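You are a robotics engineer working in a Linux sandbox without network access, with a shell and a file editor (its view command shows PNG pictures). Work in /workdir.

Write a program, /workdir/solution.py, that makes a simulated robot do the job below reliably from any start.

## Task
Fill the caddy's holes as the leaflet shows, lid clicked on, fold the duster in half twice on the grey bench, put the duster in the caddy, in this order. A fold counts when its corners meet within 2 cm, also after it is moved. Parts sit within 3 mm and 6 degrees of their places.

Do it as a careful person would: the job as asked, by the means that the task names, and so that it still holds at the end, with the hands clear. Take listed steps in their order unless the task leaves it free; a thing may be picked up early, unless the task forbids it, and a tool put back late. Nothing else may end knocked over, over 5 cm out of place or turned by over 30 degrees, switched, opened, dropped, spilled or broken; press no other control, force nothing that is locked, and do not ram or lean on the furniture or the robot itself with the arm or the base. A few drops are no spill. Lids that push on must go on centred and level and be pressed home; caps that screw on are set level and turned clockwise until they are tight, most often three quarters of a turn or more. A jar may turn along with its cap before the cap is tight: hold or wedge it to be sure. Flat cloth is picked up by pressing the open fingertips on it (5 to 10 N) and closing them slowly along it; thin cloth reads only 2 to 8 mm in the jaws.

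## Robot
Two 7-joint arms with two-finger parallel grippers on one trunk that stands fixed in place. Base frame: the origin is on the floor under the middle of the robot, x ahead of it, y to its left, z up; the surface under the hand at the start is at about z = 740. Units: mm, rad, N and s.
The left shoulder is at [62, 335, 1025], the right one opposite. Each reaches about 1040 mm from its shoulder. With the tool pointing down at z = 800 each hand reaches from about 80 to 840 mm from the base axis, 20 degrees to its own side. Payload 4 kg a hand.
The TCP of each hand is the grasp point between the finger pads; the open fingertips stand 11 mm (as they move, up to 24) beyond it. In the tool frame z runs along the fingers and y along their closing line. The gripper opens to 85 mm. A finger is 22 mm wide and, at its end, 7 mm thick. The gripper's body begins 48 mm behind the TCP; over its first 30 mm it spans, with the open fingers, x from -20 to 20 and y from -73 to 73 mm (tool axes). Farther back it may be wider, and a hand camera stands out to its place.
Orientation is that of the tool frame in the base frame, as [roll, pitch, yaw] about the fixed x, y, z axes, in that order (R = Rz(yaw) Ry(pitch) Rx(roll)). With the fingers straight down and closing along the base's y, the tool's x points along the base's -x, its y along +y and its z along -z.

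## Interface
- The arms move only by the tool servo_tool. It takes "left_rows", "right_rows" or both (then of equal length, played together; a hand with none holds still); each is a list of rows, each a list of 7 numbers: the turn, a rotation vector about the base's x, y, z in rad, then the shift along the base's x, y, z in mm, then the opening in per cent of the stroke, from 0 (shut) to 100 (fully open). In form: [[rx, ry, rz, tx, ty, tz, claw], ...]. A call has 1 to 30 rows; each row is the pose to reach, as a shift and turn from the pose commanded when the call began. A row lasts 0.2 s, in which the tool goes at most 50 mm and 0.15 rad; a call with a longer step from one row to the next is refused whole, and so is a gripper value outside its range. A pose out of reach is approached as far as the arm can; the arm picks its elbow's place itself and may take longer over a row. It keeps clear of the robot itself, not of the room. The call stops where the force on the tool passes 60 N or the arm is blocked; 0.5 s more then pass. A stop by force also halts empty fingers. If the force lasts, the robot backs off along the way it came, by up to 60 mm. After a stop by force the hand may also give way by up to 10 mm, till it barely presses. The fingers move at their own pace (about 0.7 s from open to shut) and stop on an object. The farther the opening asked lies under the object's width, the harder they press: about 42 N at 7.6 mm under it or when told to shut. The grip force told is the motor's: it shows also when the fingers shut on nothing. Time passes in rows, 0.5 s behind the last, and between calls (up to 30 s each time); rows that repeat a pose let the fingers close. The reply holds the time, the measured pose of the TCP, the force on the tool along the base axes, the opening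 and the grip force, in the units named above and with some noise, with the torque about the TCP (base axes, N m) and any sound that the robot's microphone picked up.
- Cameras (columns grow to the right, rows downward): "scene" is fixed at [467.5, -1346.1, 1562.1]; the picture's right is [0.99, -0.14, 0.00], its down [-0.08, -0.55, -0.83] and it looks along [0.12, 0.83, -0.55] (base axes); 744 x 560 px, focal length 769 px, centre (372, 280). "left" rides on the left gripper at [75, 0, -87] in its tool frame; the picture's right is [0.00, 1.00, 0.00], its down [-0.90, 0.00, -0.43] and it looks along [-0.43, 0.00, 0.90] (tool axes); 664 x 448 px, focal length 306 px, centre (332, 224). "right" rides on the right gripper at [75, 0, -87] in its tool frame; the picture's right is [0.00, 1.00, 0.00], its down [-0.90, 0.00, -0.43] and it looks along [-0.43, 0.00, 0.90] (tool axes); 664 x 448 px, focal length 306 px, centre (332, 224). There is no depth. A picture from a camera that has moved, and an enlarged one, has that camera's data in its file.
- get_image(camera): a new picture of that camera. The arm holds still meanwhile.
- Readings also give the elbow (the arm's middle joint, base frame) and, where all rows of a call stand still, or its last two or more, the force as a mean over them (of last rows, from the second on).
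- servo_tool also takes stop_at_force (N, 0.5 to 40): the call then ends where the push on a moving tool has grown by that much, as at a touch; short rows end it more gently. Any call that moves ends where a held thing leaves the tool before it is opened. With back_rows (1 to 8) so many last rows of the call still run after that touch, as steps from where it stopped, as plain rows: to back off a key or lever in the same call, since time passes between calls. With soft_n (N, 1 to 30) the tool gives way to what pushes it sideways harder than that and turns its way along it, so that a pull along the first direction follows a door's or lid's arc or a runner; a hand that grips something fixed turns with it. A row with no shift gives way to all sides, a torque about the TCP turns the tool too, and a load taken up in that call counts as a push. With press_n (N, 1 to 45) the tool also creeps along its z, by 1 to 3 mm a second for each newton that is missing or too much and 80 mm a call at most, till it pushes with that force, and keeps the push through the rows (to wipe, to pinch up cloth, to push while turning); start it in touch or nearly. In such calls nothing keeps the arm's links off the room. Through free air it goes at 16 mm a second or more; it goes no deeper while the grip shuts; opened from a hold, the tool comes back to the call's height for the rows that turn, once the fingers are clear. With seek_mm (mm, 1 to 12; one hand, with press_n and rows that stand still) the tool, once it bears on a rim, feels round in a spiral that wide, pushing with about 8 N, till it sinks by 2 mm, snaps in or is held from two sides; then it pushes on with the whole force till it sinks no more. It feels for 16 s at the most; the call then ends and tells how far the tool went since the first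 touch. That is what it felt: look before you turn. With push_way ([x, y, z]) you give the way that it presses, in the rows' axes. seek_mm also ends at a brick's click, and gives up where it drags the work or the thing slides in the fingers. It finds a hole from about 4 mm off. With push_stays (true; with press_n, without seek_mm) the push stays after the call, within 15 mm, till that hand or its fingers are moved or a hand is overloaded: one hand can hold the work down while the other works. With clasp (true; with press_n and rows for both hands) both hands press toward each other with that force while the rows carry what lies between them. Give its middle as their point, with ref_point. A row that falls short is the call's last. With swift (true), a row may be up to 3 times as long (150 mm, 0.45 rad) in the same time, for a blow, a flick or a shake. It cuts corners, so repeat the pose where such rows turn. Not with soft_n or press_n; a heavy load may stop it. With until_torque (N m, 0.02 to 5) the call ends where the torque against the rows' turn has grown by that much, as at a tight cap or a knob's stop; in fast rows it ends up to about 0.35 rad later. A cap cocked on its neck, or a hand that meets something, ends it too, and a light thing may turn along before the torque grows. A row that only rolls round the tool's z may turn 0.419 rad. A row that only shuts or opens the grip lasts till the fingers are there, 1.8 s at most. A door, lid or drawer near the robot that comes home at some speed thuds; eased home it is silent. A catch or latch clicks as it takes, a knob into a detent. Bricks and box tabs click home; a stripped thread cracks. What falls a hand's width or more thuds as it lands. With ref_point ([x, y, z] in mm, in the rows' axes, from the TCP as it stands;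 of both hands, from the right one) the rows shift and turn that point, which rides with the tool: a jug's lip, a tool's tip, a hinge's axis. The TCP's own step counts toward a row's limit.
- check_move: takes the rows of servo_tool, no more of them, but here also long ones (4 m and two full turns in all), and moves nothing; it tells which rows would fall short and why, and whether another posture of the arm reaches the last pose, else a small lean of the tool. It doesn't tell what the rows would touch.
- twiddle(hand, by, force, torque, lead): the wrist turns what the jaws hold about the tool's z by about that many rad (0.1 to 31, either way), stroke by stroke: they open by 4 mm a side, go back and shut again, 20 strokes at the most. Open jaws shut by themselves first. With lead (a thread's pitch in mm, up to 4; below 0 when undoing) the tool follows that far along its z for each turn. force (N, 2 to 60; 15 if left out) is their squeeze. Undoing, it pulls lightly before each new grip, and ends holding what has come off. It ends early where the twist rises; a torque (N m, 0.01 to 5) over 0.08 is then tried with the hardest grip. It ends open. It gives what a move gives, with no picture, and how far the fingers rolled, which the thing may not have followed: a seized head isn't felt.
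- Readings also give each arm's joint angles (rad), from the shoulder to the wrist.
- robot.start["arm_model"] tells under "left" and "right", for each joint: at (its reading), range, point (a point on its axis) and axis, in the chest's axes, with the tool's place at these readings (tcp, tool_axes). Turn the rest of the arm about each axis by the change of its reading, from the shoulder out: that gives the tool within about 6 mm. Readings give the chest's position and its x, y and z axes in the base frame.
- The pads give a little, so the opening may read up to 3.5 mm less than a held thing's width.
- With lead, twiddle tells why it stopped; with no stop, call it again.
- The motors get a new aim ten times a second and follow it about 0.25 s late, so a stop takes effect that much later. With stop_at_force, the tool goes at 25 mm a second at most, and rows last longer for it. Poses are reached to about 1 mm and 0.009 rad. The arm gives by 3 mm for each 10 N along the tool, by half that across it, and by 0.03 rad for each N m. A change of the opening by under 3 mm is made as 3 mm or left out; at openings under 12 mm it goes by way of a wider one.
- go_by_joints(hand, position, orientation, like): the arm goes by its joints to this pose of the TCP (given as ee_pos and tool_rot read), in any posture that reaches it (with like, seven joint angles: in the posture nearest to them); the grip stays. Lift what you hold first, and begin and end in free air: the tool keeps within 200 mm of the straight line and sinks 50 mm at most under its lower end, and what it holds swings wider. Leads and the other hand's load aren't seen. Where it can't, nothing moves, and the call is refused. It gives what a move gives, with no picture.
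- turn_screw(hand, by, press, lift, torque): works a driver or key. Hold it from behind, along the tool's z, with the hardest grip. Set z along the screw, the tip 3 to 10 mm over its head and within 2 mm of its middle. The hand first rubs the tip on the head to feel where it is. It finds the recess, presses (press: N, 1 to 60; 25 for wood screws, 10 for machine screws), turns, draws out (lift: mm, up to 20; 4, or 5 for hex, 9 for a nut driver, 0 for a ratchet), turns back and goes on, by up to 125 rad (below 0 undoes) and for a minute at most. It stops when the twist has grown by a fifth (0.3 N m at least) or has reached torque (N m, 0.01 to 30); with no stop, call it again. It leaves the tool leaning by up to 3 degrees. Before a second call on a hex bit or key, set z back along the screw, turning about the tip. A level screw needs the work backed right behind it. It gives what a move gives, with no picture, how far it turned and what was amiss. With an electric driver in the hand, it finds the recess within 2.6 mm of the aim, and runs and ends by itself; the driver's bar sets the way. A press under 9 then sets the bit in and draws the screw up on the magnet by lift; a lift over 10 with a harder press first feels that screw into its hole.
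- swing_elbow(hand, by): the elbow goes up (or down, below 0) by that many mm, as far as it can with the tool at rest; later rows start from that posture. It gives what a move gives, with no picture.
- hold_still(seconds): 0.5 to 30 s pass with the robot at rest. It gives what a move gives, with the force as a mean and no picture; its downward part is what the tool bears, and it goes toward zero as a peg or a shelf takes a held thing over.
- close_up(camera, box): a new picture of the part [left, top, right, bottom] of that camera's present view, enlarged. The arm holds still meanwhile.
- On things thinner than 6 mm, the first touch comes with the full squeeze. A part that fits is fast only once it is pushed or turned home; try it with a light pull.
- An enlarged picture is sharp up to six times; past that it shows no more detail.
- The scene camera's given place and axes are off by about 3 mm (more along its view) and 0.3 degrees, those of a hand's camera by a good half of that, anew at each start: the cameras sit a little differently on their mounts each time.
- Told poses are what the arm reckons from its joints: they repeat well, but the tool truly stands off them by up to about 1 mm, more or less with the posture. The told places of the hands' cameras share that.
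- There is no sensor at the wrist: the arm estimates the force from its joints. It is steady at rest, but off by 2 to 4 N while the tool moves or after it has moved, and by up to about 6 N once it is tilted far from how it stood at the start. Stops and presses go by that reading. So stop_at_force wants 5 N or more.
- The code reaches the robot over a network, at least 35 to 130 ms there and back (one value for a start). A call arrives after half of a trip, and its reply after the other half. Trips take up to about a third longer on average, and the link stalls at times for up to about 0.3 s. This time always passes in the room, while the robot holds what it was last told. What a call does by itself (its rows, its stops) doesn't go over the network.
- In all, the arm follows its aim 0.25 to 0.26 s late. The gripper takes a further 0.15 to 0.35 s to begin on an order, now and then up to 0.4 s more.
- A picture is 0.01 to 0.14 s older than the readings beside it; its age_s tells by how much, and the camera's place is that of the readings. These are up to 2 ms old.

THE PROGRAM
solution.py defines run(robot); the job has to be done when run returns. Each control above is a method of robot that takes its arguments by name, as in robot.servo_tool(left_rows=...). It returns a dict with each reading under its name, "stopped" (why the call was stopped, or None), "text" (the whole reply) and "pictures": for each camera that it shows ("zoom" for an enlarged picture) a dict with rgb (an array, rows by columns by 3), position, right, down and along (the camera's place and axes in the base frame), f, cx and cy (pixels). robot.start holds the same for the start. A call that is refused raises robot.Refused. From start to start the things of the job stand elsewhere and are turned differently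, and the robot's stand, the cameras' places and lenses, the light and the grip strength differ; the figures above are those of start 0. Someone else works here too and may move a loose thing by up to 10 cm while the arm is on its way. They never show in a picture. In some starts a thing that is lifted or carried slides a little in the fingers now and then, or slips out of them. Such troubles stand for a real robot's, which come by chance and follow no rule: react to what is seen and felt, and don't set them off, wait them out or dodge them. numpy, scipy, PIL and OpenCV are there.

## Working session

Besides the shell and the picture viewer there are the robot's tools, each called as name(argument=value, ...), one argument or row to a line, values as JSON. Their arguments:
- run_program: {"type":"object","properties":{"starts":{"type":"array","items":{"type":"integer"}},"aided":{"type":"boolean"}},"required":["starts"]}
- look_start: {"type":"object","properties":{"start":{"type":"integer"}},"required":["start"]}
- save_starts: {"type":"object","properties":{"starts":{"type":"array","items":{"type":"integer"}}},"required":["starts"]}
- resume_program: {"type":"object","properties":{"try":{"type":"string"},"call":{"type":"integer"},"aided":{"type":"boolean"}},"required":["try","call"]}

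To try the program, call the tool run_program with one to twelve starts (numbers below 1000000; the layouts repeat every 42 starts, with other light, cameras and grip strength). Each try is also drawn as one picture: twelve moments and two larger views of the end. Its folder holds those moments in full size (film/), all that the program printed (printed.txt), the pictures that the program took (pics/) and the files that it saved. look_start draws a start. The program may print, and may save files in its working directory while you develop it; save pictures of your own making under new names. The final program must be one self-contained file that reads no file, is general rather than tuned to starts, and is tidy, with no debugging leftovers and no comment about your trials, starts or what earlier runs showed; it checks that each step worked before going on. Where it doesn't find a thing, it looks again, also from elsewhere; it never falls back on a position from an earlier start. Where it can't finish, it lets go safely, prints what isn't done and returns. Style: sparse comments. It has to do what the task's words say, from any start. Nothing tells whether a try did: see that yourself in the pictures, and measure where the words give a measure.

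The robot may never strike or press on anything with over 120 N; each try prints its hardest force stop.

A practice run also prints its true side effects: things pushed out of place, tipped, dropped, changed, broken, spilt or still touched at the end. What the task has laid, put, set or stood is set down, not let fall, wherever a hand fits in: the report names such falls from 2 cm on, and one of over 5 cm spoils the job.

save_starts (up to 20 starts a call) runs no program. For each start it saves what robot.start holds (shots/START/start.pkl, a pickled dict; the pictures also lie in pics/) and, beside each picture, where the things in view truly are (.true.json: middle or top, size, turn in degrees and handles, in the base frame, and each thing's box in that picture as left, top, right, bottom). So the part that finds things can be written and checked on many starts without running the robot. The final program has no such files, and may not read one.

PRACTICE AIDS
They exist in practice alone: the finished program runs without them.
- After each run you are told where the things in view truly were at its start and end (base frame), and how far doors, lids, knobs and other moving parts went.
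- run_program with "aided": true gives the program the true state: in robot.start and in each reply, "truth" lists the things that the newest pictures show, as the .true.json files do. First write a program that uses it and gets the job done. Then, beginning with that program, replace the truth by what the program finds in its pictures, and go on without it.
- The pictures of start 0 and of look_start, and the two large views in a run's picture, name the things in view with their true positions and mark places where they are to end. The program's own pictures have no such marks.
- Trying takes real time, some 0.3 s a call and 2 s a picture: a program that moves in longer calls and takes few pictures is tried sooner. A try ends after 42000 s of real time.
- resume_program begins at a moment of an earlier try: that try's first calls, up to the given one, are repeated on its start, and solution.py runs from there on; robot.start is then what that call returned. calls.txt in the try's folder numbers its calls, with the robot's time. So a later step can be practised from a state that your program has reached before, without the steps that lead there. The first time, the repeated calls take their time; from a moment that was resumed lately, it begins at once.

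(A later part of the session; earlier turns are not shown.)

```bash
cd /workdir && cat src/a_motion.py
```

```text
import contextlib
import copy
import itertools
import math

import cv2
import numpy as np
from scipy import ndimage, optimize
from scipy.spatial.transform import Rotation

HANDS = ("left", "right")
OTHER = {"left": "right", "right": "left"}
SIDE = {"left": 1.0, "right": -1.0}
SHOULDER = {"left": np.array([60.0, 330.0, 1025.0]), "right": np.array([60.0, -330.0, 1025.0])}
UPPER_ARM, FOREARM, WRIST_TO_TCP = 421.0, 314.5, 309.5
WRIST_REACH = (275.0, 712.0)
STROKE = 85.0
CAMERA_AT = np.array([75.0, 0.0, -87.3])
CAMERA_AXES = np.array([[0.0, 1.0, 0.0], [-0.9022, 0.0, -0.4313], [-0.4313, 0.0, 0.9022]]).T
BENCH_Z = 740.0
UP = np.array([0.0, 0.0, 1.0])


class Failed(Exception):
    """A step that did not work."""


def unit(v):
    v = np.asarray(v, float)
    return v / max(norm(v), 1e-9)


def norm(v):
    return math.hypot(*v)


def wrap(a, period=2 * math.pi):
    return (a + period / 2) % period - period / 2


def at(xy, z):
    return np.array([xy[0], xy[1], z], float)


def way(angle):
    return np.array([math.cos(angle), math.sin(angle)])


def bearing(v):
    return math.atan2(v[1], v[0])


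def across(v):
    return np.array([-v[1], v[0]])


def turn(vector):
    return Rotation.from_rotvec(vector).as_matrix()


def tool_axes(heading, pitch=0.0):
    """Fingers down with the camera towards heading; pitch swings the fingertips that way."""
    c, s, cp, sp = math.cos(heading), math.sin(heading), math.cos(pitch), math.sin(pitch)
    return np.array([[c * cp, s, c * sp], [s * cp, -c, s * sp], [sp, 0.0, -cp]])


def leaning(heading, lean):
    """Like tool_axes, with the fingertips swung along the level vector lean by its length."""
    return turn([lean[1], -lean[0], 0.0]) @ tool_axes(heading)


def split_axes(axes):
    """The heading and the lean of a tool orientation."""
    z = axes[:, 2]
    lean = unit(z[:2]) * math.atan2(norm(z[:2]), -z[2])
    return math.atan2(axes[1, 0] + axes[0, 1], axes[0, 0] - axes[1, 1]), lean


def wrist_of(hand, pos, axes):
    return np.asarray(pos) - WRIST_TO_TCP * axes[:, 2] - SHOULDER[hand]


def wrist_roll(hand, pos, axes):
    """How far the camera is turned from pointing away from the shoulder."""
    return wrap(split_axes(axes)[0] - bearing(wrist_of(hand, pos, axes)))


def arm_angles(hand, pos, axes):
    """The bends of shoulder, elbow and wrist with the elbow straight up."""
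    wrist = wrist_of(hand, pos, axes)
    span, rise = norm(wrist), math.atan2(wrist[2], norm(wrist[:2]))
    lift, dip = (math.acos(max(-1, min(1, (a * a + span * span - b * b) / (2 * a * span))))
                 for a, b in ((UPPER_ARM, FOREARM), (FOREARM, UPPER_ARM)))
    forearm = at(unit(wrist[:2]) * math.cos(rise - dip), math.sin(rise - dip))
    return math.pi / 2 - rise - lift, lift + dip, math.acos(max(-1, min(1, forearm @ axes[:, 2])))


def plain_posture(hand, pos, axes):
    shoulder, elbow, bend = arm_angles(hand, pos, axes)
    swing, roll = bearing(wrist_of(hand, pos, axes)), wrist_roll(hand, pos, axes)
    return [-SIDE[hand] * swing, shoulder, 0.0, elbow, 0.0, bend, -SIDE[hand] * roll]


def strain(hand, pos, axes):
    """Zero for an easy pose, one or more for a pose that the arm cannot be trusted to reach."""
    wrist = wrist_of(hand, pos, axes)
    shoulder, _, bend = arm_angles(hand, pos, axes)
    return max(0.0, 1 + max((norm(wrist) - WRIST_REACH[1]) / 70,
                            (WRIST_REACH[0] - norm(wrist)) / 50,
                            (170 - norm(wrist[:2])) / 60,
                            (0.06 - shoulder) / 0.15,
                            (abs(wrist_roll(hand, pos, axes)) - 2.5) / 0.6,
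                            (bend - 1.97) / 0.2,
                            (0.12 - bend) / 0.15))


def fingertip(width):
    """How far the fingertips stand beyond the TCP at this opening."""
    return math.sqrt(57.15 ** 2 - (width / 2 - 4.9) ** 2) - 32.4


def eased(count):
    t = np.arange(1, count + 1) / count
    return 0.5 * t + 0.25 * (1 - np.cos(math.pi * t))


class Rig:
    """The robot's arms and cameras, in absolute poses and millimetres of opening."""

    def __init__(self, robot):
        self.robot = robot
        self.state = dict(robot.start)
        self.claw = {hand: STROKE for hand in HANDS}
        self.mount = {hand: np.zeros(3) for hand in HANDS}
        self.cast = {}
        self.lens = {}

    def call(self, name, **arguments):
        reply = getattr(self.robot, name)(**arguments)
        self.state.update(reply)
        return reply

    def pos(self, hand):
        return np.array(self.state[hand + "_ee_pos"], float)

    def axes(self, hand):
        return Rotation.from_euler("xyz", self.state[hand + "_tool_rot"]).as_matrix()

    def width(self, hand):
        return self.state[hand + "_width"]

    def force(self, hand):
        return np.array(self.state[hand + "_ft_force"], float)

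    def roll(self, hand):
        rough = -SIDE[hand] * self.state[hand + "_joint angles"][6]
        return rough + wrap(wrist_roll(hand, self.pos(hand), self.axes(hand)) - rough)

    def play(self, tracks, **options):
        """Runs lists of (position, axes, opening), one for each hand, at five a second."""
        count = len(next(iter(tracks.values())))
        origin = {hand: (self.pos(hand), self.axes(hand)) for hand in tracks}
        for first in range(0, count, 30):
            rows = {}
            for hand, track in tracks.items():
                pos, axes = origin[hand]
                part = track[first:first + 30]
                rows[hand + "_rows"] = [
                    [*map(float, Rotation.from_matrix(r @ axes.T).as_rotvec()), *map(float, p - pos),
                     float(np.clip(100 * w / STROKE, 0, 100))] for p, r, w in part]
                origin[hand] = part[-1][:2]
                self.claw[hand] = part[-1][2]
            reply = self.call("servo_tool", **rows, **options)
            if reply["stopped"]:
                break
        return reply

    def leg(self, hand, start, goal, roll):
        """The straight way between two poses that keeps the wrist in range, and its length in rows."""
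        heading, lean = split_axes(start[1])
        goal_heading, goal_lean = split_axes(goal[1])
        swing = wrap(bearing(wrist_of(hand, *goal)) - bearing(wrist_of(hand, *start)))
        rough = wrist_roll(hand, *goal) - roll + swing
        spin = wrap(goal_heading - heading)
        if abs(spin) > 0.15:
            spin = rough + wrap(spin - rough)

        def pose(t):
            return start[0] + t * (goal[0] - start[0]), leaning(heading + t * spin, lean + t * (goal_lean - lean))
        return pose, norm(goal[0] - start[0]), abs(spin) + norm(goal_lean - lean)

    def legs(self, hand, goals):
        start, roll = (self.pos(hand), self.axes(hand)), self.roll(hand)
        for pos, axes in goals:
            goal = start[0] if pos is None else np.asarray(pos, float), start[1] if axes is None else axes
            yield self.leg(hand, start, goal, roll)
            start, roll = goal, wrist_roll(hand, *goal) if axes is not None else roll

    def follow(self, routes, claws=None, speed=185.0, **options):
        """Takes the hands together through their lists of (position, axes); None keeps what a hand has."""
        tracks = {hand: [] for hand in routes}
        claws = {**self.claw, **{hand: w for hand, w in (claws or {}).items() if w is not None}}
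        for legs in zip(*(self.legs(hand, goals) for hand, goals in routes.items())):
            count = max(math.ceil(max(length / (0.2 * speed), angle / 0.112, 1)) for _, length, angle in legs)
            for hand, (pose, _, _) in zip(routes, legs):
                tracks[hand] += [(*pose(t), claws[hand]) for t in eased(count)]
        return self.play(tracks, **options)

    def move(self, hand, pos=None, axes=None, claw=None, **options):
        return self.follow({hand: [(pos, axes)]}, {hand: claw}, **options)

    def shift(self, hand, by, **options):
        return self.move(hand, self.pos(hand) + by, **options)

    def jaws(self, openings, rows=1, **options):
        """Takes the jaws of each hand to an opening, evenly over so many rows."""
        tracks = {hand: [(self.pos(hand), self.axes(hand), w)
                         for w in np.linspace(self.claw[hand], goal, rows + 1)[1:]]
                  for hand, goal in openings.items()}
        return self.play({hand: track + track[-1:] * 2 for hand, track in tracks.items()}, **options)

    def look(self, camera, box=None):
        if box is None:
            picture = self.call("get_image", camera=camera)["pictures"][camera]
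        else:
            picture = self.call("close_up", camera=camera, box=[int(b) for b in box])["pictures"]["zoom"]
        return self.view_of(camera, picture)

    def peer(self, hand, point, radius):
        """An enlarged picture from a hand of what lies round a point."""
        local = CAMERA_AXES.T @ (self.axes(hand).T @ (point - self.pos(hand)) - CAMERA_AT)
        lens = self.lens[hand]
        half = np.minimum(lens.size / lens.size[1] * max(radius * lens.f / local[2], 40), lens.size / 2)
        middle = np.clip(lens.f * local[:2] / local[2] + lens.centre, half, lens.size - half)
        return self.look(hand, [*(middle - half), *(middle + half)])

    def unwind(self, hand, pos, axes):
        """Goes to a pose by the joints, into the plain posture with the elbow up."""
        self.call("go_by_joints", hand=hand, position=[float(p) for p in pos], like=plain_posture(hand, pos, axes),
                  orientation=[float(a) for a in Rotation.from_matrix(axes).as_euler("xyz")])

    def is_at(self, hand, pos, axes, within=6.0):
        return norm(self.pos(hand) - pos) < within and Rotation.from_matrix(self.axes(hand) @ axes.T).magnitude() < 0.05

    def view_of(self, camera, picture):
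        view = View(picture, self.cast.get(camera))
        if camera in HANDS:
            view.ride(self.pos(camera), self.axes(camera), self.width(camera), self.mount[camera])
            self.lens.setdefault(camera, view)
        return view
```

```bash
cd /workdir && cat src/b_vision.py
```

```text
class View:
    """A picture with its camera. Its tones are log red/green, blue/green and brightness against the bench."""

    def __init__(self, picture, cast=None):
        self.rgb = np.ascontiguousarray(picture["rgb"], np.uint8)
        self.origin = np.array(picture["position"], float)
        self.frame = np.array([picture["right"], picture["down"], picture["along"]], float).T
        self.f = float(picture["f"])
        self.centre = np.array([picture["cx"], picture["cy"]], float) - 0.5
        self.size = np.array(self.rgb.shape[1::-1])
        self.open = np.ones(self.rgb.shape[:2], np.float32)
        self.log = np.log(self.rgb.astype(np.float32) + 8)
        self.tensors = {}
        self.balance(cast)

    def balance(self, cast, bench=None):
        red, green, blue = cv2.split(cv2.GaussianBlur(self.log, (0, 0), 0.8))
        tones = np.dstack([red - green, blue - green, green])
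        low, high = bench or ((400, -600), (800, 500))
        pixels = np.dstack(np.meshgrid(np.arange(0, self.size[0], 6), np.arange(0, self.size[1], 6)))
        ground = self.on_level(pixels, BENCH_Z)[..., :2]
        some = tones[::6, ::6]
        grey = np.all(np.abs(some[..., :2] - (0 if cast is None else cast)) < (0.14 if cast is None else 0.06), -1)
        grey &= some[..., 2] > 4.2
        chosen = grey & np.all((ground > low) & (ground < high), -1)
        if chosen.sum() < 100:
            chosen = grey if grey.sum() >= 100 else np.ones_like(grey)
        usual = np.median(some[chosen], 0)
        self.cast = usual[:2] if cast is None else cast
        self.tones = tones - np.float32([*self.cast, usual[2]])

    def ride(self, pos, axes, width, offset):
        """Corrects the place of a hand's camera and blanks out its own fingers."""
        self.origin = self.origin + axes @ offset
        half, tip = width / 2, fingertip(width)
        boxes = [((-12, 12), (half - 1, half + 10), (tip - 40, tip + 1)),
                 ((-12, 12), (half, half + 16), (tip - 45, tip - 6)),
                 ((-19, 19), (half + 2, half + 36), (tip - 62, tip - 37)),
                 ((-20, 20), (0, 75), (-70, -47))]
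        for box, side in itertools.product(boxes, (1, -1)):
            self.blank(pos + (lattice(*box) * [1, side, 1]) @ axes.T)

    def blank(self, points):
        """Leaves out the part of the picture that a convex thing with these points covers."""
        pixels = np.clip(self.project(points), -5000, 5000).astype(np.int32)
        self.open = cv2.fillConvexPoly(self.open.copy(), cv2.convexHull(pixels), 0.0)

    def without(self, things):
        view = copy.copy(self)
        for points in things:
            if np.all((points - self.origin) @ self.frame[:, 2] > 5):
                view.blank(points)
        return view

    def yellow(self):
        """Where the picture shows the duster."""
        red, blue, light = cv2.split(self.tones)
        sure = (blue < -0.6) & (red < 0.4) & (light > -0.9) & (self.open > 0)
        likely = (blue < -0.33 - 0.3 * np.maximum(red - 0.1, 0)) & (red < 0.42)
        count, labels = cv2.connectedComponents(likely.astype(np.uint8), connectivity=4)
        votes = np.bincount(labels[sure], minlength=count)
        return likely & (votes > max(30, 0.03 * votes.max()))[labels]

    def project(self, points):
        local = (np.asarray(points) - self.origin) @ self.frame
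        return self.f * local[..., :2] / np.maximum(local[..., 2:], 1e-3) + self.centre

    def rays(self, pixels):
        flat = (np.asarray(pixels, float) - self.centre) / self.f
        return np.concatenate([flat, np.ones_like(flat[..., :1])], -1) @ self.frame.T

    def on_level(self, pixels, z):
        rays = self.rays(pixels)
        return self.origin + rays * (z - self.origin[2]) / np.minimum(rays[..., 2:], -1e-3)

    def scale(self, point):
        """Pixels to a millimetre at this point."""
        return self.f / max((np.asarray(point) - self.origin) @ self.frame[:, 2], 30.0)

    def shows(self, points):
        return sample(self.open, self.project(points)) > 0.9

    def tensor(self, blur):
        step = max(0, round(2 * math.log2(max(blur, 0.1) / 0.8)))
        if step not in self.tensors:
            blur = 0.8 * 2 ** (step / 2)
            fine = max(0.7, blur / 2)
            smooth = cv2.GaussianBlur(self.log, (0, 0), fine)
            gx, gy = (cv2.Sobel(smooth, cv2.CV_32F, i, 1 - i, scale=0.125) for i in (1, 0))
            products = np.dstack([(a * b).mean(2) for a, b in ((gx, gx), (gx, gy), (gy, gy))])
            self.tensors[step] = cv2.GaussianBlur(products, (0, 0), blur) * 9 * math.hypot(fine, 0.8) * blur
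        return self.tensors[step]


def sample(image, pixels):
    flat = np.clip(np.reshape(pixels, (-1, 2)), -9, 9999).astype(np.float32)
    padded = np.resize(flat, (-(-len(flat) // 500), 500, 2))
    values = cv2.remap(image, padded, None, cv2.INTER_LINEAR).reshape(-1, *image.shape[2:])
    return values[:len(flat)].reshape(np.shape(pixels)[:-1] + image.shape[2:])


TONES = {
    "red": ((0.55, -0.35, -1.5), (1.0, 0.05, 0.0)),
    "white": ((-0.04, -0.07, 0.3), (0.05, 0.04, 1.5)),
    "pale": ((-0.03, -0.14, 0.0), (0.06, 0.03, 1.5)),
    "cream": ((-0.02, -0.25, 0.25), (0.1, -0.04, 1.5)),
    "blue": ((-1.2, 0.15, -1.5), (-0.1, 0.9, 0.1)),
    "bristle": ((0.05, -0.2, -0.8), (0.16, -0.07, 0.0)),
    "handle": ((0.17, -0.4, -1.5), (0.5, -0.1, -0.1)),
    "steel": ((-0.03, -0.13, -0.4), (0.06, 0.04, 1.5)),
    "tray": ((0.08, -0.33, -0.3), (0.19, -0.19, 0.7)),
    "block": ((0.14, -0.26, -0.7), (0.42, -0.03, 0.1)),
    "bench": ((-0.04, -0.03, -0.5), (0.02, 0.08, 0.25)),
}


def likeness(tones, low, high):
    outside = np.maximum(np.maximum(low - tones, tones - high), 0) / np.float32([0.04, 0.04, 0.15])
    return np.exp(-0.5 * (outside ** 2).sum(-1))


class Shape:
    """The edges and coloured spots of a thing, in a frame at the middle of its foot."""

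    def __init__(self, profile=()):
        self.profile = np.array(profile, float)
        self.edges = np.zeros((0, 4, 3))
        self.spots = np.zeros((0, 4, 3))

    def edge(self, points, tangents, face, other_face):
        rows = np.stack(np.broadcast_arrays(points, tangents, face, other_face), 1)
        self.edges = np.concatenate([self.edges, rows])
        return self

    def line(self, a, b, count, face=UP, other_face=UP):
        a, b = np.array(a, float), np.array(b, float)
        return self.edge(a + np.outer((np.arange(count) + 0.5) / count, b - a), unit(b - a), face, other_face)

    def frame(self, middle, half, z, count):
        corners = [at(np.add(middle, np.multiply(half, s)), z) for s in ((1, 1), (-1, 1), (-1, -1), (1, -1))]
        for k in range(4):
            self.line(corners[k - 1], corners[k], count)
        return self

    def ring(self, radius, z, count, end=0, middle=(0, 0)):
        """A circle on the side of a round thing, or at its upper (1) or lower (-1) end."""
        out = np.array([at(way(a), 0) for a in (np.arange(count) + 0.5) * 2 * math.pi / count])
        return self.edge(at(middle, z) + radius * out, np.cross(UP, out), out, end * UP if end else out)

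    def spot(self, tone, points, facing=UP):
        rows = np.stack(np.broadcast_arrays(np.atleast_2d(points), unit(facing), *TONES[tone]), 1)
        self.spots = np.concatenate([self.spots, rows])
        return self

    def facing(self, view, origins, axes):
        """The camera's place in the thing's frame; a round thing is spun to face it."""
        eye = np.einsum("nij,ni->nj", axes, view.origin - origins)
        if not len(self.profile):
            return eye, axes
        spun = axes @ turn(np.outer(np.arctan2(eye[:, 1], eye[:, 0]), UP))
        return np.stack([np.hypot(eye[:, 0], eye[:, 1]), 0 * eye[:, 0], eye[:, 2]], 1), spun

    def covered(self, points, eye):
        """Whether the top of a round thing hides these points."""
        if not len(self.profile):
            return np.zeros(points.shape[:2], bool)
        radius, top = self.profile[-1]
        sight = eye[:, None] - points
        share = (top - points[..., 2]) / np.maximum(sight[..., 2], 1e-3)
        crossing = points[..., :2] + share[..., None] * sight[..., :2]
        return (points[..., 2] < top - 12) & ((crossing ** 2).sum(-1) < (radius - 0.3) ** 2)

    def outline(self, view, origins, axes, every=1):
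        eye, axes = self.facing(view, origins, axes)
        points, tangents, face, other_face = self.edges[::every].transpose(1, 0, 2)
        seen = np.maximum(eye @ face.T - (points * face).sum(1), eye @ other_face.T - (points * other_face).sum(1)) > 0
        points, tangents = (np.broadcast_to(a, (len(eye),) + a.shape) for a in (points, tangents))
        if len(self.profile) and self.profile[-1, 1] > 20:
            z = np.repeat(np.arange(4, self.profile[-1, 1] - 2, 6 * every), 2)
            radius = np.interp(z, self.profile[:, 1], self.profile[:, 0])
            angle = np.arccos(np.minimum(radius / np.maximum(eye[:, :1], 1e-3), 1)) * np.resize([1, -1], len(z))
            sides = np.stack(np.broadcast_arrays(radius * np.cos(angle), radius * np.sin(angle), z), -1)
            points = np.concatenate([points, sides], 1)
            tangents = np.concatenate([tangents, np.broadcast_to(UP, sides.shape)], 1)
            seen = np.concatenate([seen, eye[:, :1] > radius + 0.1 * np.abs(eye[:, 2:])], 1)
        back = axes.transpose(0, 2, 1)
        return origins[:, None] + points @ back, tangents @ back, seen & ~self.covered(points, eye)

    def edge_votes(self, view, origins, axes, blur, every=1):
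        points, tangents, seen = self.outline(view, origins, axes, every)
        pixels = view.project(points)
        dx, dy = np.moveaxis(view.project(points + tangents) - pixels, -1, 0)
        xx, xy, yy = np.moveaxis(sample(view.tensor(blur * view.scale(origins.mean(0))), pixels), -1, 0)
        crosswise = np.maximum(xx * dy * dy - 2 * xy * dx * dy + yy * dx * dx, 0) / (dx * dx + dy * dy + 1e-9)
        strength = np.maximum(np.sqrt(crosswise) - np.sqrt(np.maximum(xx + yy - crosswise, 0)), 0)
        weight = seen * sample(view.open, pixels)
        return (weight * strength / (strength + 0.15)).mean(1), weight.mean(1)

    def tone_votes(self, view, origins, axes):
        eye, axes = self.facing(view, origins, axes)
        points, facing, low, high = self.spots.transpose(1, 0, 2)
        seen = eye @ facing.T - (points * facing).sum(1) > 0.2 * np.linalg.norm(eye, axis=1, keepdims=True)
        points = np.broadcast_to(points, (len(eye),) + points.shape)
        pixels = view.project(origins[:, None] + points @ axes.transpose(0, 2, 1))
        weight = (seen & ~self.covered(points, eye)) * sample(view.open, pixels)
        return (weight * likeness(sample(view.tones, pixels), low, high)).mean(1), weight.mean(1)

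    def tone_score(self, views, origins, axes):
        votes, weight = np.sum([self.tone_votes(view, origins, axes) for view in views], 0)
        return votes / np.maximum(weight, 0.25)

    def edge_score(self, views, origins, axes, blur, every=1):
        votes, weight = np.sum([self.edge_votes(view, origins, axes, blur, every) for view in views], 0)
        return votes / np.maximum(weight, 0.2)

    def score(self, views, origins, axes, blur, every=1):
        return self.edge_score(views, origins, axes, blur, every) * (0.2 + 0.8 * self.tone_score(views, origins, axes))


def standing(z=BENCH_Z, rest=np.eye(3), pivot=(0, 0, 0)):
    """Makes rows of x, y and yaw into poses of a thing that rests with its pivot at this height."""
    def poses(rows):
        axes = turn(np.outer(rows[:, 2], UP)) @ rest
        return np.c_[rows[:, :2], np.full(len(rows), z)] - axes @ np.asarray(pivot, float), axes
    return poses


def lattice(*ranges):
    return np.stack(np.meshgrid(*ranges, indexing="ij"), -1).reshape(-1, len(ranges)).astype(float)


def refine(shape, views, poses, row, units, coarse, fine=0.5):
    """Climbs to the best pose near row, in steps and with a blur that shrink from coarse to fine."""
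    near = [0, -0.5, 0.5, -1, 1, -1.7, 1.7][:{1: 7, 2: 7, 3: 5}.get(np.count_nonzero(units), 3)]
    moves = lattice(*[np.array(near) * u if u else [0] for u in units])
    row, step = np.array(row, float), float(coarse)
    for _ in range(60):
        judge = shape.score if step > 2.5 else shape.edge_score
        index = int(np.argmax(judge(views, *poses(row + 1.5 * step * moves), max(step, fine))))
        row = row + 1.5 * step * moves[index]
        if index == 0:
            step /= 2
            if step < fine / 10:
                break
    return row, float(shape.score(views, *poses(row[None]), fine)[0])


def search(shape, views, poses, rows, units, coarse, fine=0.5, tries=3):
    """The best pose among and between these rows, and its score."""
    def in_chunks(function, some):
        return np.concatenate([function(*poses(c)) for c in np.array_split(some, len(some) // 4000 + 1)])

    tones = in_chunks(lambda *pose: shape.tone_score(views, *pose), rows)
    rows = rows[tones >= 0.7 * tones.max() - 0.05] if tones.max() > 0.15 else rows[:1]
    if len(rows) > 1500:
        rows = rows[np.argsort(-in_chunks(lambda *pose: shape.score(views, *pose, coarse, 4), rows))[:1500]]
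    scores = in_chunks(lambda *pose: shape.score(views, *pose, coarse), rows)
    found = []
    while len(rows) and len(found) < tries:
        row = rows[np.argmax(scores)]
        found.append(refine(shape, views, poses, row, units, coarse, fine))
        apart = np.linalg.norm(rows[:, :2] - row[:2], axis=1) > 4 * coarse
        rows, scores = rows[apart], scores[apart]
    return max(found, key=lambda pair: pair[1])


PAD_BIAS = np.array([-0.1, 0.0, -0.2])
FRONT = (1, 0, 0)
BENCH_HALF = np.array([360.0, 620.0])
BLOCK_TOP, CADDY_FLOOR, TRAY_TOP = BENCH_Z + 22, BENCH_Z + 6, BENCH_Z + 34
TRAY_MIDDLE = np.array([0.0, 42.0])
HOLES = {"can": np.array([-74.0, -113.0]), "stick": np.array([-8.0, -113.0]),
         "bar": np.array([43.0, -113.0]), "brush": np.array([90.0, -113.0])}


def bar_shape():
    shape = Shape().spot("red", [(x, y, 62) for x in (-7, 7) for y in (-7, 7)])
    for k in range(4):
        out, side = at(way(k * math.pi / 2), 0), at(way((k + 1) * math.pi / 2), 0)
        shape.line(11.7 * out - 10 * side + 61.7 * UP, 11.7 * out + 10 * side + 61.7 * UP, 5, out, UP)
        shape.line(11.7 * out - 10 * side + 0.3 * UP, 11.7 * out + 10 * side + 0.3 * UP, 4, out, -UP)
        shape.line(11.7 * (out + side), 11.7 * (out + side) + 62 * UP, 7, out, side)
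        shape.spot("red", [12 * out + z * UP for z in (8, 30, 52)], out)
    return shape


def block_shape(holes=tuple(HOLES)):
    shape = Shape().spot("block", [(x, y, 22) for x in (-106, -36, 18, 68, 106) for y in (-145, -95)])
    shape.line((-113, -155, 22), (113, -155, 22), 16)
    for x in (-113, 113):
        shape.line((x, -155, 22), (x, -78, 22), 7)
    for name, radius, count in (("can", 27, 28), ("stick", 14, 20), ("brush", 9, 20)):
        if name in holes:
            shape.ring(radius, 22, count, 1, HOLES[name])
    return shape.frame(HOLES["bar"], (13, 13), 22, 6) if "bar" in holes else shape


def caddy_shape():
    shape = block_shape().frame(TRAY_MIDDLE, (113, 113), 34, 12).frame(TRAY_MIDDLE, (105, 105), 34, 8)
    return shape.spot("tray", [(x, 42 + y, 6) for x in (-75, 0, 75) for y in (-75, 0, 75)])


def leaflet_point(x, rise):
    return np.array([x, -96 + 153 * rise, 5 + 259 * rise])


def leaflet_shape():
    shape, face = Shape(), unit([0, -259, 153])
    corners = [leaflet_point(*c) for c in ((-210, 0), (210, 0), (210, 1), (-210, 1))]
    for k in range(4):
        shape.line(corners[k - 1], corners[k], 14, face, face)
    return shape.spot("white", [leaflet_point(x, r) for x in (-195, -100, 0, 100, 195) for r in (0.05, 0.45, 0.93)], face)


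def bench_shape():
    x, y = BENCH_HALF
    shape = Shape().line((-x, -y, 0), (-x, y, 0), 50).line((-x, y, 0), (x / 2, y, 0), 25)
    shape.line((-x, -y, 0), (x / 2, -y, 0), 25)
    return shape.spot("bench", [(u, v, 0) for u in (15 - x, 120 - x, 0) for v in np.linspace(15 - y, y - 15, 7)])


SHAPES = {
    "can": Shape([(26, 0), (26, 33), (25.2, 34), (25.2, 42)]).ring(25, 42, 40, 1).ring(26, 0.5, 16, -1)
    .spot("cream", [(-8, 0, 38), (10, 0, 38), (0, 14, 38), (0, -14, 38)])
    .spot("blue", [(26, 0, 15), (26, 0, 28), (22.5, 13, 22), (22.5, -13, 22)], FRONT),
    "lid": Shape([(27, 0), (26.5, 11)]).ring(26, 10.3, 40, 1).ring(27, 1, 40, -1)
    .spot("steel", [(0, 0, 11), (18, 0, 11), (-18, 0, 11), (0, 18, 11), (0, -18, 11)]),
    "stick": Shape([(13, 0), (13, 56)]).ring(12.6, 55.5, 28, 1).ring(12.8, 0.5, 16, -1)
    .spot("white", [(6, 0, 56), (-6, 6, 56), (-6, -6, 56)]).spot("pale", [(13, 0, z) for z in (18, 32, 46)], FRONT),
    "bar": bar_shape(),
    "brush": Shape([(8, 0), (8, 18), (10, 32), (10, 46), (8, 51), (8, 58), (12.2, 80)]).ring(12.1, 80, 28, 1)
    .spot("bristle", [(5, 0, 80), (-4, 4, 80), (-4, -4, 80)]).spot("handle", [(9, 0, z) for z in (22, 32, 42)], FRONT),
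}
PARTS = tuple(SHAPES)


def pad_shape(width):
    """The outline of the finger pads in the tool frame, as the hand's own camera sees it."""
    shape, tip = Shape(), fingertip(width)
    for y in (width / 2, -width / 2):
        out = math.copysign(1, y)
        shape.line((10, y + 1.5 * out, tip - 2.7), (10, y + 6 * out, tip - 2.7), 12, FRONT, FRONT)
        shape.line((11, y + 6.3 * out, tip - 14), (11, y + 6.3 * out, tip - 6), 8, FRONT, FRONT)
        shape.line((-11, y, tip - 30), (-11, y, tip - 7), 12, FRONT, FRONT)
        shape.line((-5, y, tip), (5, y, tip), 12, FRONT, FRONT)
    return shape


def mount_offset(views, width):
    """Where a hand's camera truly sits against its told place, from the sight of its fingers."""
    shape, shift = pad_shape(width), np.zeros(3)
    views = [copy.copy(view) for view in views]
    for view in views:
        view.open = np.ones_like(view.open)
    for step, reach in ((1.0, 6), (0.3, 4), (0.08, 4)):
        shifts = shift + step * lattice(*[np.arange(-reach, reach + 1)] * 3)
        votes = 0
        for view in views:
            axes = view.frame @ CAMERA_AXES.T
            origins = view.origin - (CAMERA_AT + shifts) @ axes.T
            votes += shape.edge_votes(view, origins, np.broadcast_to(axes, (len(shifts), 3, 3)), max(0.6 * step, 0.25))[0]
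        shift = shifts[np.argmax(votes)]
    return shift - PAD_BIAS
```

```bash
cd /workdir && cat src/c_world.py
```

```text
SIZES = {"can": (26.0, 42.0), "lid": (27.0, 11.0), "stick": (13.0, 56.0), "bar": (16.0, 62.0), "brush": (12.0, 83.0)}
PARK = {hand: (np.array([385.0, 510.0 * SIDE[hand], 950.0]), tool_axes(0.0)) for hand in HANDS}


def hand_balls(width):
    """Balls (x, y, z, radius) that fill a hand, in its tool frame; the first sixteen are the pads."""
    half, tip = width / 2, fingertip(width)
    finger = [(x, half + 3, tip - z, 5) for x in (-6, 6) for z in (5, 14, 23, 32)]
    links = [(0, half + 7, tip - 26, 9), (0, 46, -78, 21), (0, 15, -68, 20), (55, 28, -148, 24)]
    links += [ball for x in (-6, 6) for ball in ((x, half + 18, tip - 50, 14), (x, half / 2 + 36, -56, 15))]
    body = [(80, 0, -97, 23), (-42, 0, -95, 24), (0, 0, -310, 56)] + [(0, 0, -z, 43) for z in range(118, 300, 32)]
    mirrored = [[(x, y * side, z, r) for x, y, z, r in balls for side in (1, -1)] for balls in (finger, links)]
    return np.array(mirrored[0] + mirrored[1] + body, float)


def placed(balls, pos, axes):
    return np.c_[pos + balls[:, :3] @ axes.T, balls[:, 3]]


def box_distance(*overhangs):
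    overhangs = np.stack(np.broadcast_arrays(*overhangs))
    return np.linalg.norm(np.maximum(overhangs, 0), axis=0) + np.minimum(overhangs.max(0), 0)


def into(frame, points):
    """The two level coordinates of points in a frame given as x, y and yaw."""
    off = np.asarray(points)[..., :2] - frame[:2]
    return off @ way(frame[2]), off @ across(way(frame[2]))


def out_of(frame, points):
    points = np.array(points, float)
    points[..., :2] = frame[:2] + points[..., :2] @ np.array([way(frame[2]), across(way(frame[2]))])
    return points


def part_hull(name, origin, axes, margin=2.0):
    radius, height = SIZES[name]
    return origin + np.array([at((radius + margin) * way(a), z) for a in np.arange(0, 6.28, 0.4)
                              for z in (-margin, height + margin)]) @ axes.T


def part_balls(name, origin, axes):
    radius, height = SIZES[name]
    if name in ("can", "lid"):
        balls = [(*(radius - 5) * way(a), z, 5) for a in np.arange(0, 6.28, 0.785) for z in (5, height - 5)]
    else:
        balls = [(0, 0, z, radius) for z in np.linspace(radius, height - radius, 4)]
    return placed(np.array(balls, float), origin, axes)


class Workplace:
    """What stands where, and how the hands get about among it."""

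    def __init__(self, rig):
        self.rig = rig
        self.bench = self.caddy = self.leaflet = None
        self.parts = {}
        self.heap = np.zeros((0, 2))

    def bench_margin(self, points):
        u, v = into(self.bench, points)
        return np.minimum(BENCH_HALF[0] - np.abs(u), BENCH_HALF[1] - np.abs(v))

    def caddy_distance(self, points):
        u, v = into(self.caddy, points)
        tray = np.maximum(np.abs(u), np.abs(v - TRAY_MIDDLE[1]))
        return np.minimum(box_distance(np.abs(u) - 113, np.abs(v + 113) - 42, points[..., 2] - BLOCK_TOP),
                          box_distance(np.abs(tray - 109) - 4, points[..., 2] - TRAY_TOP))

    def leaflet_distance(self, points):
        u, v = into(self.leaflet, points)
        height = points[..., 2] - BENCH_Z
        return box_distance(np.abs(u) - 214, np.max([0.5 * height - 0.866 * (v + 104), height - 270, v - 100], 0))

    def room_on_bench(self, points):
        """How far these places on the bench are from its edges, the caddy and the leaflet."""
        u, v = into(self.caddy, points)
        p, q = into(self.leaflet, points)
        return np.min([self.bench_margin(points), box_distance(np.abs(u) - 113, np.abs(v) - 155),
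                       box_distance(np.abs(p) - 214, np.maximum(-104 - q, q - 400))], 0)

    def arm_balls(self, hand):
        rig = self.rig
        balls = placed(hand_balls(rig.width(hand)), rig.pos(hand), rig.axes(hand))
        wrist = rig.pos(hand) - WRIST_TO_TCP * rig.axes(hand)[:, 2]
        return np.r_[balls, np.c_[np.linspace(wrist, rig.state[hand + "_elbow"], 6), np.full(6, 55.0)]]

    def clearance(self, balls, skip=(), others=None):
        """The least distance from these balls to anything but the bench, the duster and the skipped things."""
        points, radii = balls[:, :3], balls[:, 3]
        u, v = into(self.bench, points)
        distances = [self.leaflet_distance(points), BENCH_HALF[0] + 50 - u, BENCH_HALF[1] + 180 - v]
        if "caddy" not in skip and self.caddy is not None:
            distances.append(self.caddy_distance(points))
        for name, (origin, axes) in self.parts.items():
            if name not in skip:
                radius, height = SIZES[name]
                x, y, z = ((points - origin) @ axes).T
                distances.append(box_distance(np.hypot(x, y) - radius, np.abs(z - height / 2) - height / 2))
        if others is not None:
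            distances.append((np.linalg.norm(points[:, None] - others[:, :3], axis=2) - others[:, 3]).min(1) - 25)
        return float((np.min(distances, 0) - radii).min())

    def heap_distance(self, balls):
        if not len(self.heap):
            return 999.0
        level = np.linalg.norm(balls[:, None, :2] - self.heap, axis=2).min(1)
        return float((box_distance(level - 4, balls[:, 2] - BENCH_Z - 60) - balls[:, 3]).min())

    def route(self, hand, pos, axes, balls, skip=()):
        """Waypoints to a pose, by the shortest way that keeps the hand and its load clear."""
        rig = self.rig
        start, others = rig.pos(hand), self.arm_balls(OTHER[hand])

        def room(pose):
            now = placed(balls, *pose)
            return min(self.clearance(now, skip, others), self.heap_distance(now) + 10)

        wanted = min(18.0, room((start, rig.axes(hand))) - 1, room((pos, axes)) - 1)
        allowed = max(1.15, strain(hand, start, rig.axes(hand)) + 0.1)
        halfway, half_turned = next(rig.legs(hand, [(pos, axes)]))[0](0.5)
        outward = unit((halfway - SHOULDER[hand])[:2])
        best = None
        for height, radius in itertools.product((0, 915, 970, 1050), (None, 520, 400)):
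            goals = [(at(start, height), None)] * bool(height > start[2] + 5)
            if radius:
                goals.append((at(SHOULDER[hand][:2] + radius * outward, max(height, halfway[2])), half_turned))
            goals += [(at(pos, height), axes)] * bool(height > pos[2] + 5) + [(pos, axes)]
            poses = [pose(t) for pose, length, angle in rig.legs(hand, goals)
                     for t in np.linspace(0, 1, 2 + int(length / 20 + angle / 0.2))]
            fault = max(0, wanted - min(map(room, poses))) + 15 * max(0, max(strain(hand, *p) for p in poses) - allowed)
            if best is None or fault < best[0]:
                best = fault, goals
            if not fault:
                break
        return best[1]

    def travel(self, hand, pos, axes, claw=None, load=None, skip=(), speed=185.0):
        """Brings a hand through free air to a pose; load is balls in its tool frame."""
        rig = self.rig
        balls = hand_balls(max(rig.width(hand), claw or 0))
        if load is not None:
            balls = np.r_[balls, load]
        for attempt in range(2):
            if rig.is_at(hand, pos, axes, 1.0) and claw in (None, rig.claw[hand]):
                return
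            held = rig.width(hand)
            rig.follow({hand: self.route(hand, pos, axes, balls, skip)}, {hand: claw}, speed)
            if load is not None and rig.width(hand) < held - 2.5:
                raise Failed("the load left the fingers")
            if rig.is_at(hand, pos, axes):
                return
            if attempt == 0:
                self.straighten(hand)
        raise Failed(f"the {hand} hand did not reach its place")

    def straighten(self, hand):
        """Brings an arm's elbow back up."""
        with contextlib.suppress(self.rig.robot.Refused):
            self.rig.call("swing_elbow", hand=hand, by=300)

    def park(self, hand):
        if norm(self.rig.pos(hand) - PARK[hand][0]) > 10:
            self.travel(hand, *PARK[hand], claw=STROKE)
        if abs(self.rig.state[hand + "_joint angles"][2]) > 0.9:
            self.straighten(hand)

    def viewpoint(self, hand, point, height, unlike=()):
        """A pose from which a hand's camera looks down on a point, away from the given camera places."""
        outward = bearing(point - SHOULDER[hand])
        now = split_axes(self.rig.axes(hand))[0]
        others, balls = self.arm_balls(OTHER[hand]), hand_balls(STROKE)
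        best = None
        for swing, pitch, scale in itertools.product(np.arange(-2.4, 2.5, 0.4), (-0.25, 0, 0.2, 0.45, 0.7), (1, 0.75)):
            axes = tool_axes(outward + swing, pitch)
            sight = axes @ CAMERA_AXES @ [0, -0.27, 1]
            camera = point + sight * scale * height / sight[2]
            pos = camera - axes @ CAMERA_AT
            effort = strain(hand, pos, axes)
            cost = effort + 20 * max(effort - 0.9, 0) + 4 * norm(sight[:2]) ** 2 + 3 * (1 - scale)
            cost += 0.2 * abs(wrap(outward + swing - now)) + sum(max(0, 3 - norm(camera - u) / 50) for u in unlike)
            if best is None or cost < best[0]:
                cost += max(0, 25 - self.clearance(placed(balls, pos, axes), others=others))
            if best is None or cost < best[0]:
                best = cost, pos, axes
        return best[1:]

    def overlook(self, point, height=420.0, unlike=(), hand=None):
        point = at(point, BENCH_Z)
        hand = hand or ("left" if point[1] > 0 else "right")
        if abs(self.rig.pos(OTHER[hand])[1] - point[1]) < 330:
            self.park(OTHER[hand])
        self.travel(hand, *self.viewpoint(hand, point, height, unlike), claw=STROKE)
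        return self.picture(hand)

    def picture(self, camera):
        view = self.rig.look(camera)
        view.balance(self.rig.cast.get(camera), self.bench_box())
        return view

    def bench_box(self):
        return self.bench[:2] - BENCH_HALF, self.bench[:2] + [60, BENCH_HALF[1]]

    def survey(self):
        """Finds the bench, the leaflet and the caddy, and returns views of the bench."""
        rig = self.rig
        first = [rig.view_of(camera, rig.robot.start["pictures"][camera]) for camera in HANDS]
        views = []
        for x, y in ((530, 330), (560, 170), (500, 450)):
            rig.follow({hand: [(at((x, y * SIDE[hand]), 1075), tool_axes(0.0, 0.15))] for hand in HANDS})
            views += [rig.look(hand) for hand in HANDS]
            wide = first + views + [rig.look("scene")]
            if self.find_furniture(wide):
                break
        else:
            raise Failed("the bench and the leaflet were not found")
        for view in wide:
            view.balance(None, self.bench_box())
        for hand, view in zip(HANDS, views[-2:]):
            rig.cast[hand] = view.cast
            rig.mount[hand] = mount_offset([view, rig.peer(hand, rig.pos(hand), 45)], rig.width(hand))
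        rig.cast["scene"] = wide[-1].cast
        views += [self.overlook(self.bench[:2] + [-170, y]) for y in (380, -40)]
        if not self.find_caddy(wide + views[-2:]):
            self.seek_caddy()
        self.find_heap(views)
        return views

    def find_furniture(self, views):
        rows = lattice(np.arange(450, 1000, 7), np.arange(-550, 550, 7), [0])
        self.bench, bench_score = search(bench_shape(), views, standing(), rows, (1, 1, 0.001), 5, 2)
        rows = lattice(np.arange(0, 320, 20), np.arange(-440, 440, 20), np.arange(-2.17, -0.9, 0.12)) + self.bench
        self.leaflet, leaflet_score = search(leaflet_shape(), views, standing(), rows, (1, 1, 0.005), 10, 2)
        note("furniture", self.bench, bench_score, self.leaflet, leaflet_score)
        return bench_score > 0.25 and leaflet_score > 0.28

    def find_caddy(self, views):
        rows = lattice(np.arange(-270, 220, 16), np.arange(-540, 540, 16), np.arange(0, 6.28, 0.175)) + self.bench
        found, score = search(caddy_shape(), views, standing(), rows, (1, 1, 0.008), 8, 1.5)
        note("caddy", found, score)
        if score > 0.35:
            self.set_caddy(found)
        return score > 0.35

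    def seek_caddy(self):
        places = [self.bench[:2] + [-120, y] for y in (-330, -100, 150, 400)]
        for place in places if self.caddy is None else [self.caddy[:2]] + places:
            if self.find_caddy([self.overlook(place)]):
                return
        raise Failed("the caddy was not found")

    def set_caddy(self, frame):
        """Takes the caddy's new place, with the parts that are in it."""
        for name, (origin, axes) in self.parts.items():
            u, v = into(self.caddy, origin)
            if abs(u) < 113 and abs(v) < 155:
                self.parts[name] = out_of(frame, [u, v, origin[2]]), turn((frame[2] - self.caddy[2]) * UP) @ axes
        self.caddy = np.array(frame[:3])

    def find_heap(self, views):
        places = out_of(self.bench, lattice(np.arange(-380, 300, 6), np.arange(-640, 640, 6), [BENCH_Z + 14]))
        seen = sum(view.shows(places).astype(int) for view in views)
        yellow = sum(sample(view.yellow() * view.open, view.project(places)) for view in views)
        self.heap = places[(yellow > 0.6 * seen) & (seen > 0), :2]

    def fixture_hulls(self):
        board = [leaflet_point(x, rise) for x in (-218, 218) for rise in (-0.03, 1.02)] + [(218, 104, 0), (-218, 104, 0)]
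        return [out_of(self.leaflet, np.add(board, BENCH_Z * UP)),
                out_of(self.caddy, lattice((-115, 115), (-157, 157), (BENCH_Z, TRAY_TOP)))]

    def find_part(self, name, views):
        """Looks for a standing part all over the bench in these views."""
        self.parts.pop(name, None)
        hulls = self.fixture_hulls() + [part_hull(other, *pose) for other, pose in self.parts.items()]
        views = [view.without(hulls) for view in views]
        square = name == "bar"
        rows = out_of(self.bench, lattice(np.arange(-345, 260, 4), np.arange(-605, 605, 4), [0, 0.52, 1.05] if square else [0]))
        rows = rows[self.room_on_bench(rows) > 5]
        row, score = search(SHAPES[name], views, standing(), rows, (1, 1, 0.07 * square), 3, 1.2)
        note("part", name, row, score)
        if score > 0.33:
            self.parts[name] = at(row, BENCH_Z), turn(row[2] * UP)
        return name in self.parts

    def seek_part(self, name, near=None):
        places = [self.bench[:2] + [x, y] for x in (-190, -40) for y in (0, 380, -380)]
        for place in places if near is None else [near] + places:
            first = self.overlook(place, 360)
            if self.find_part(name, [first]) and self.find_part(name, [first, self.overlook(self.parts[name][0], 300, [first.origin])]):
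                return
        raise Failed(f"the {name} was not found")
```

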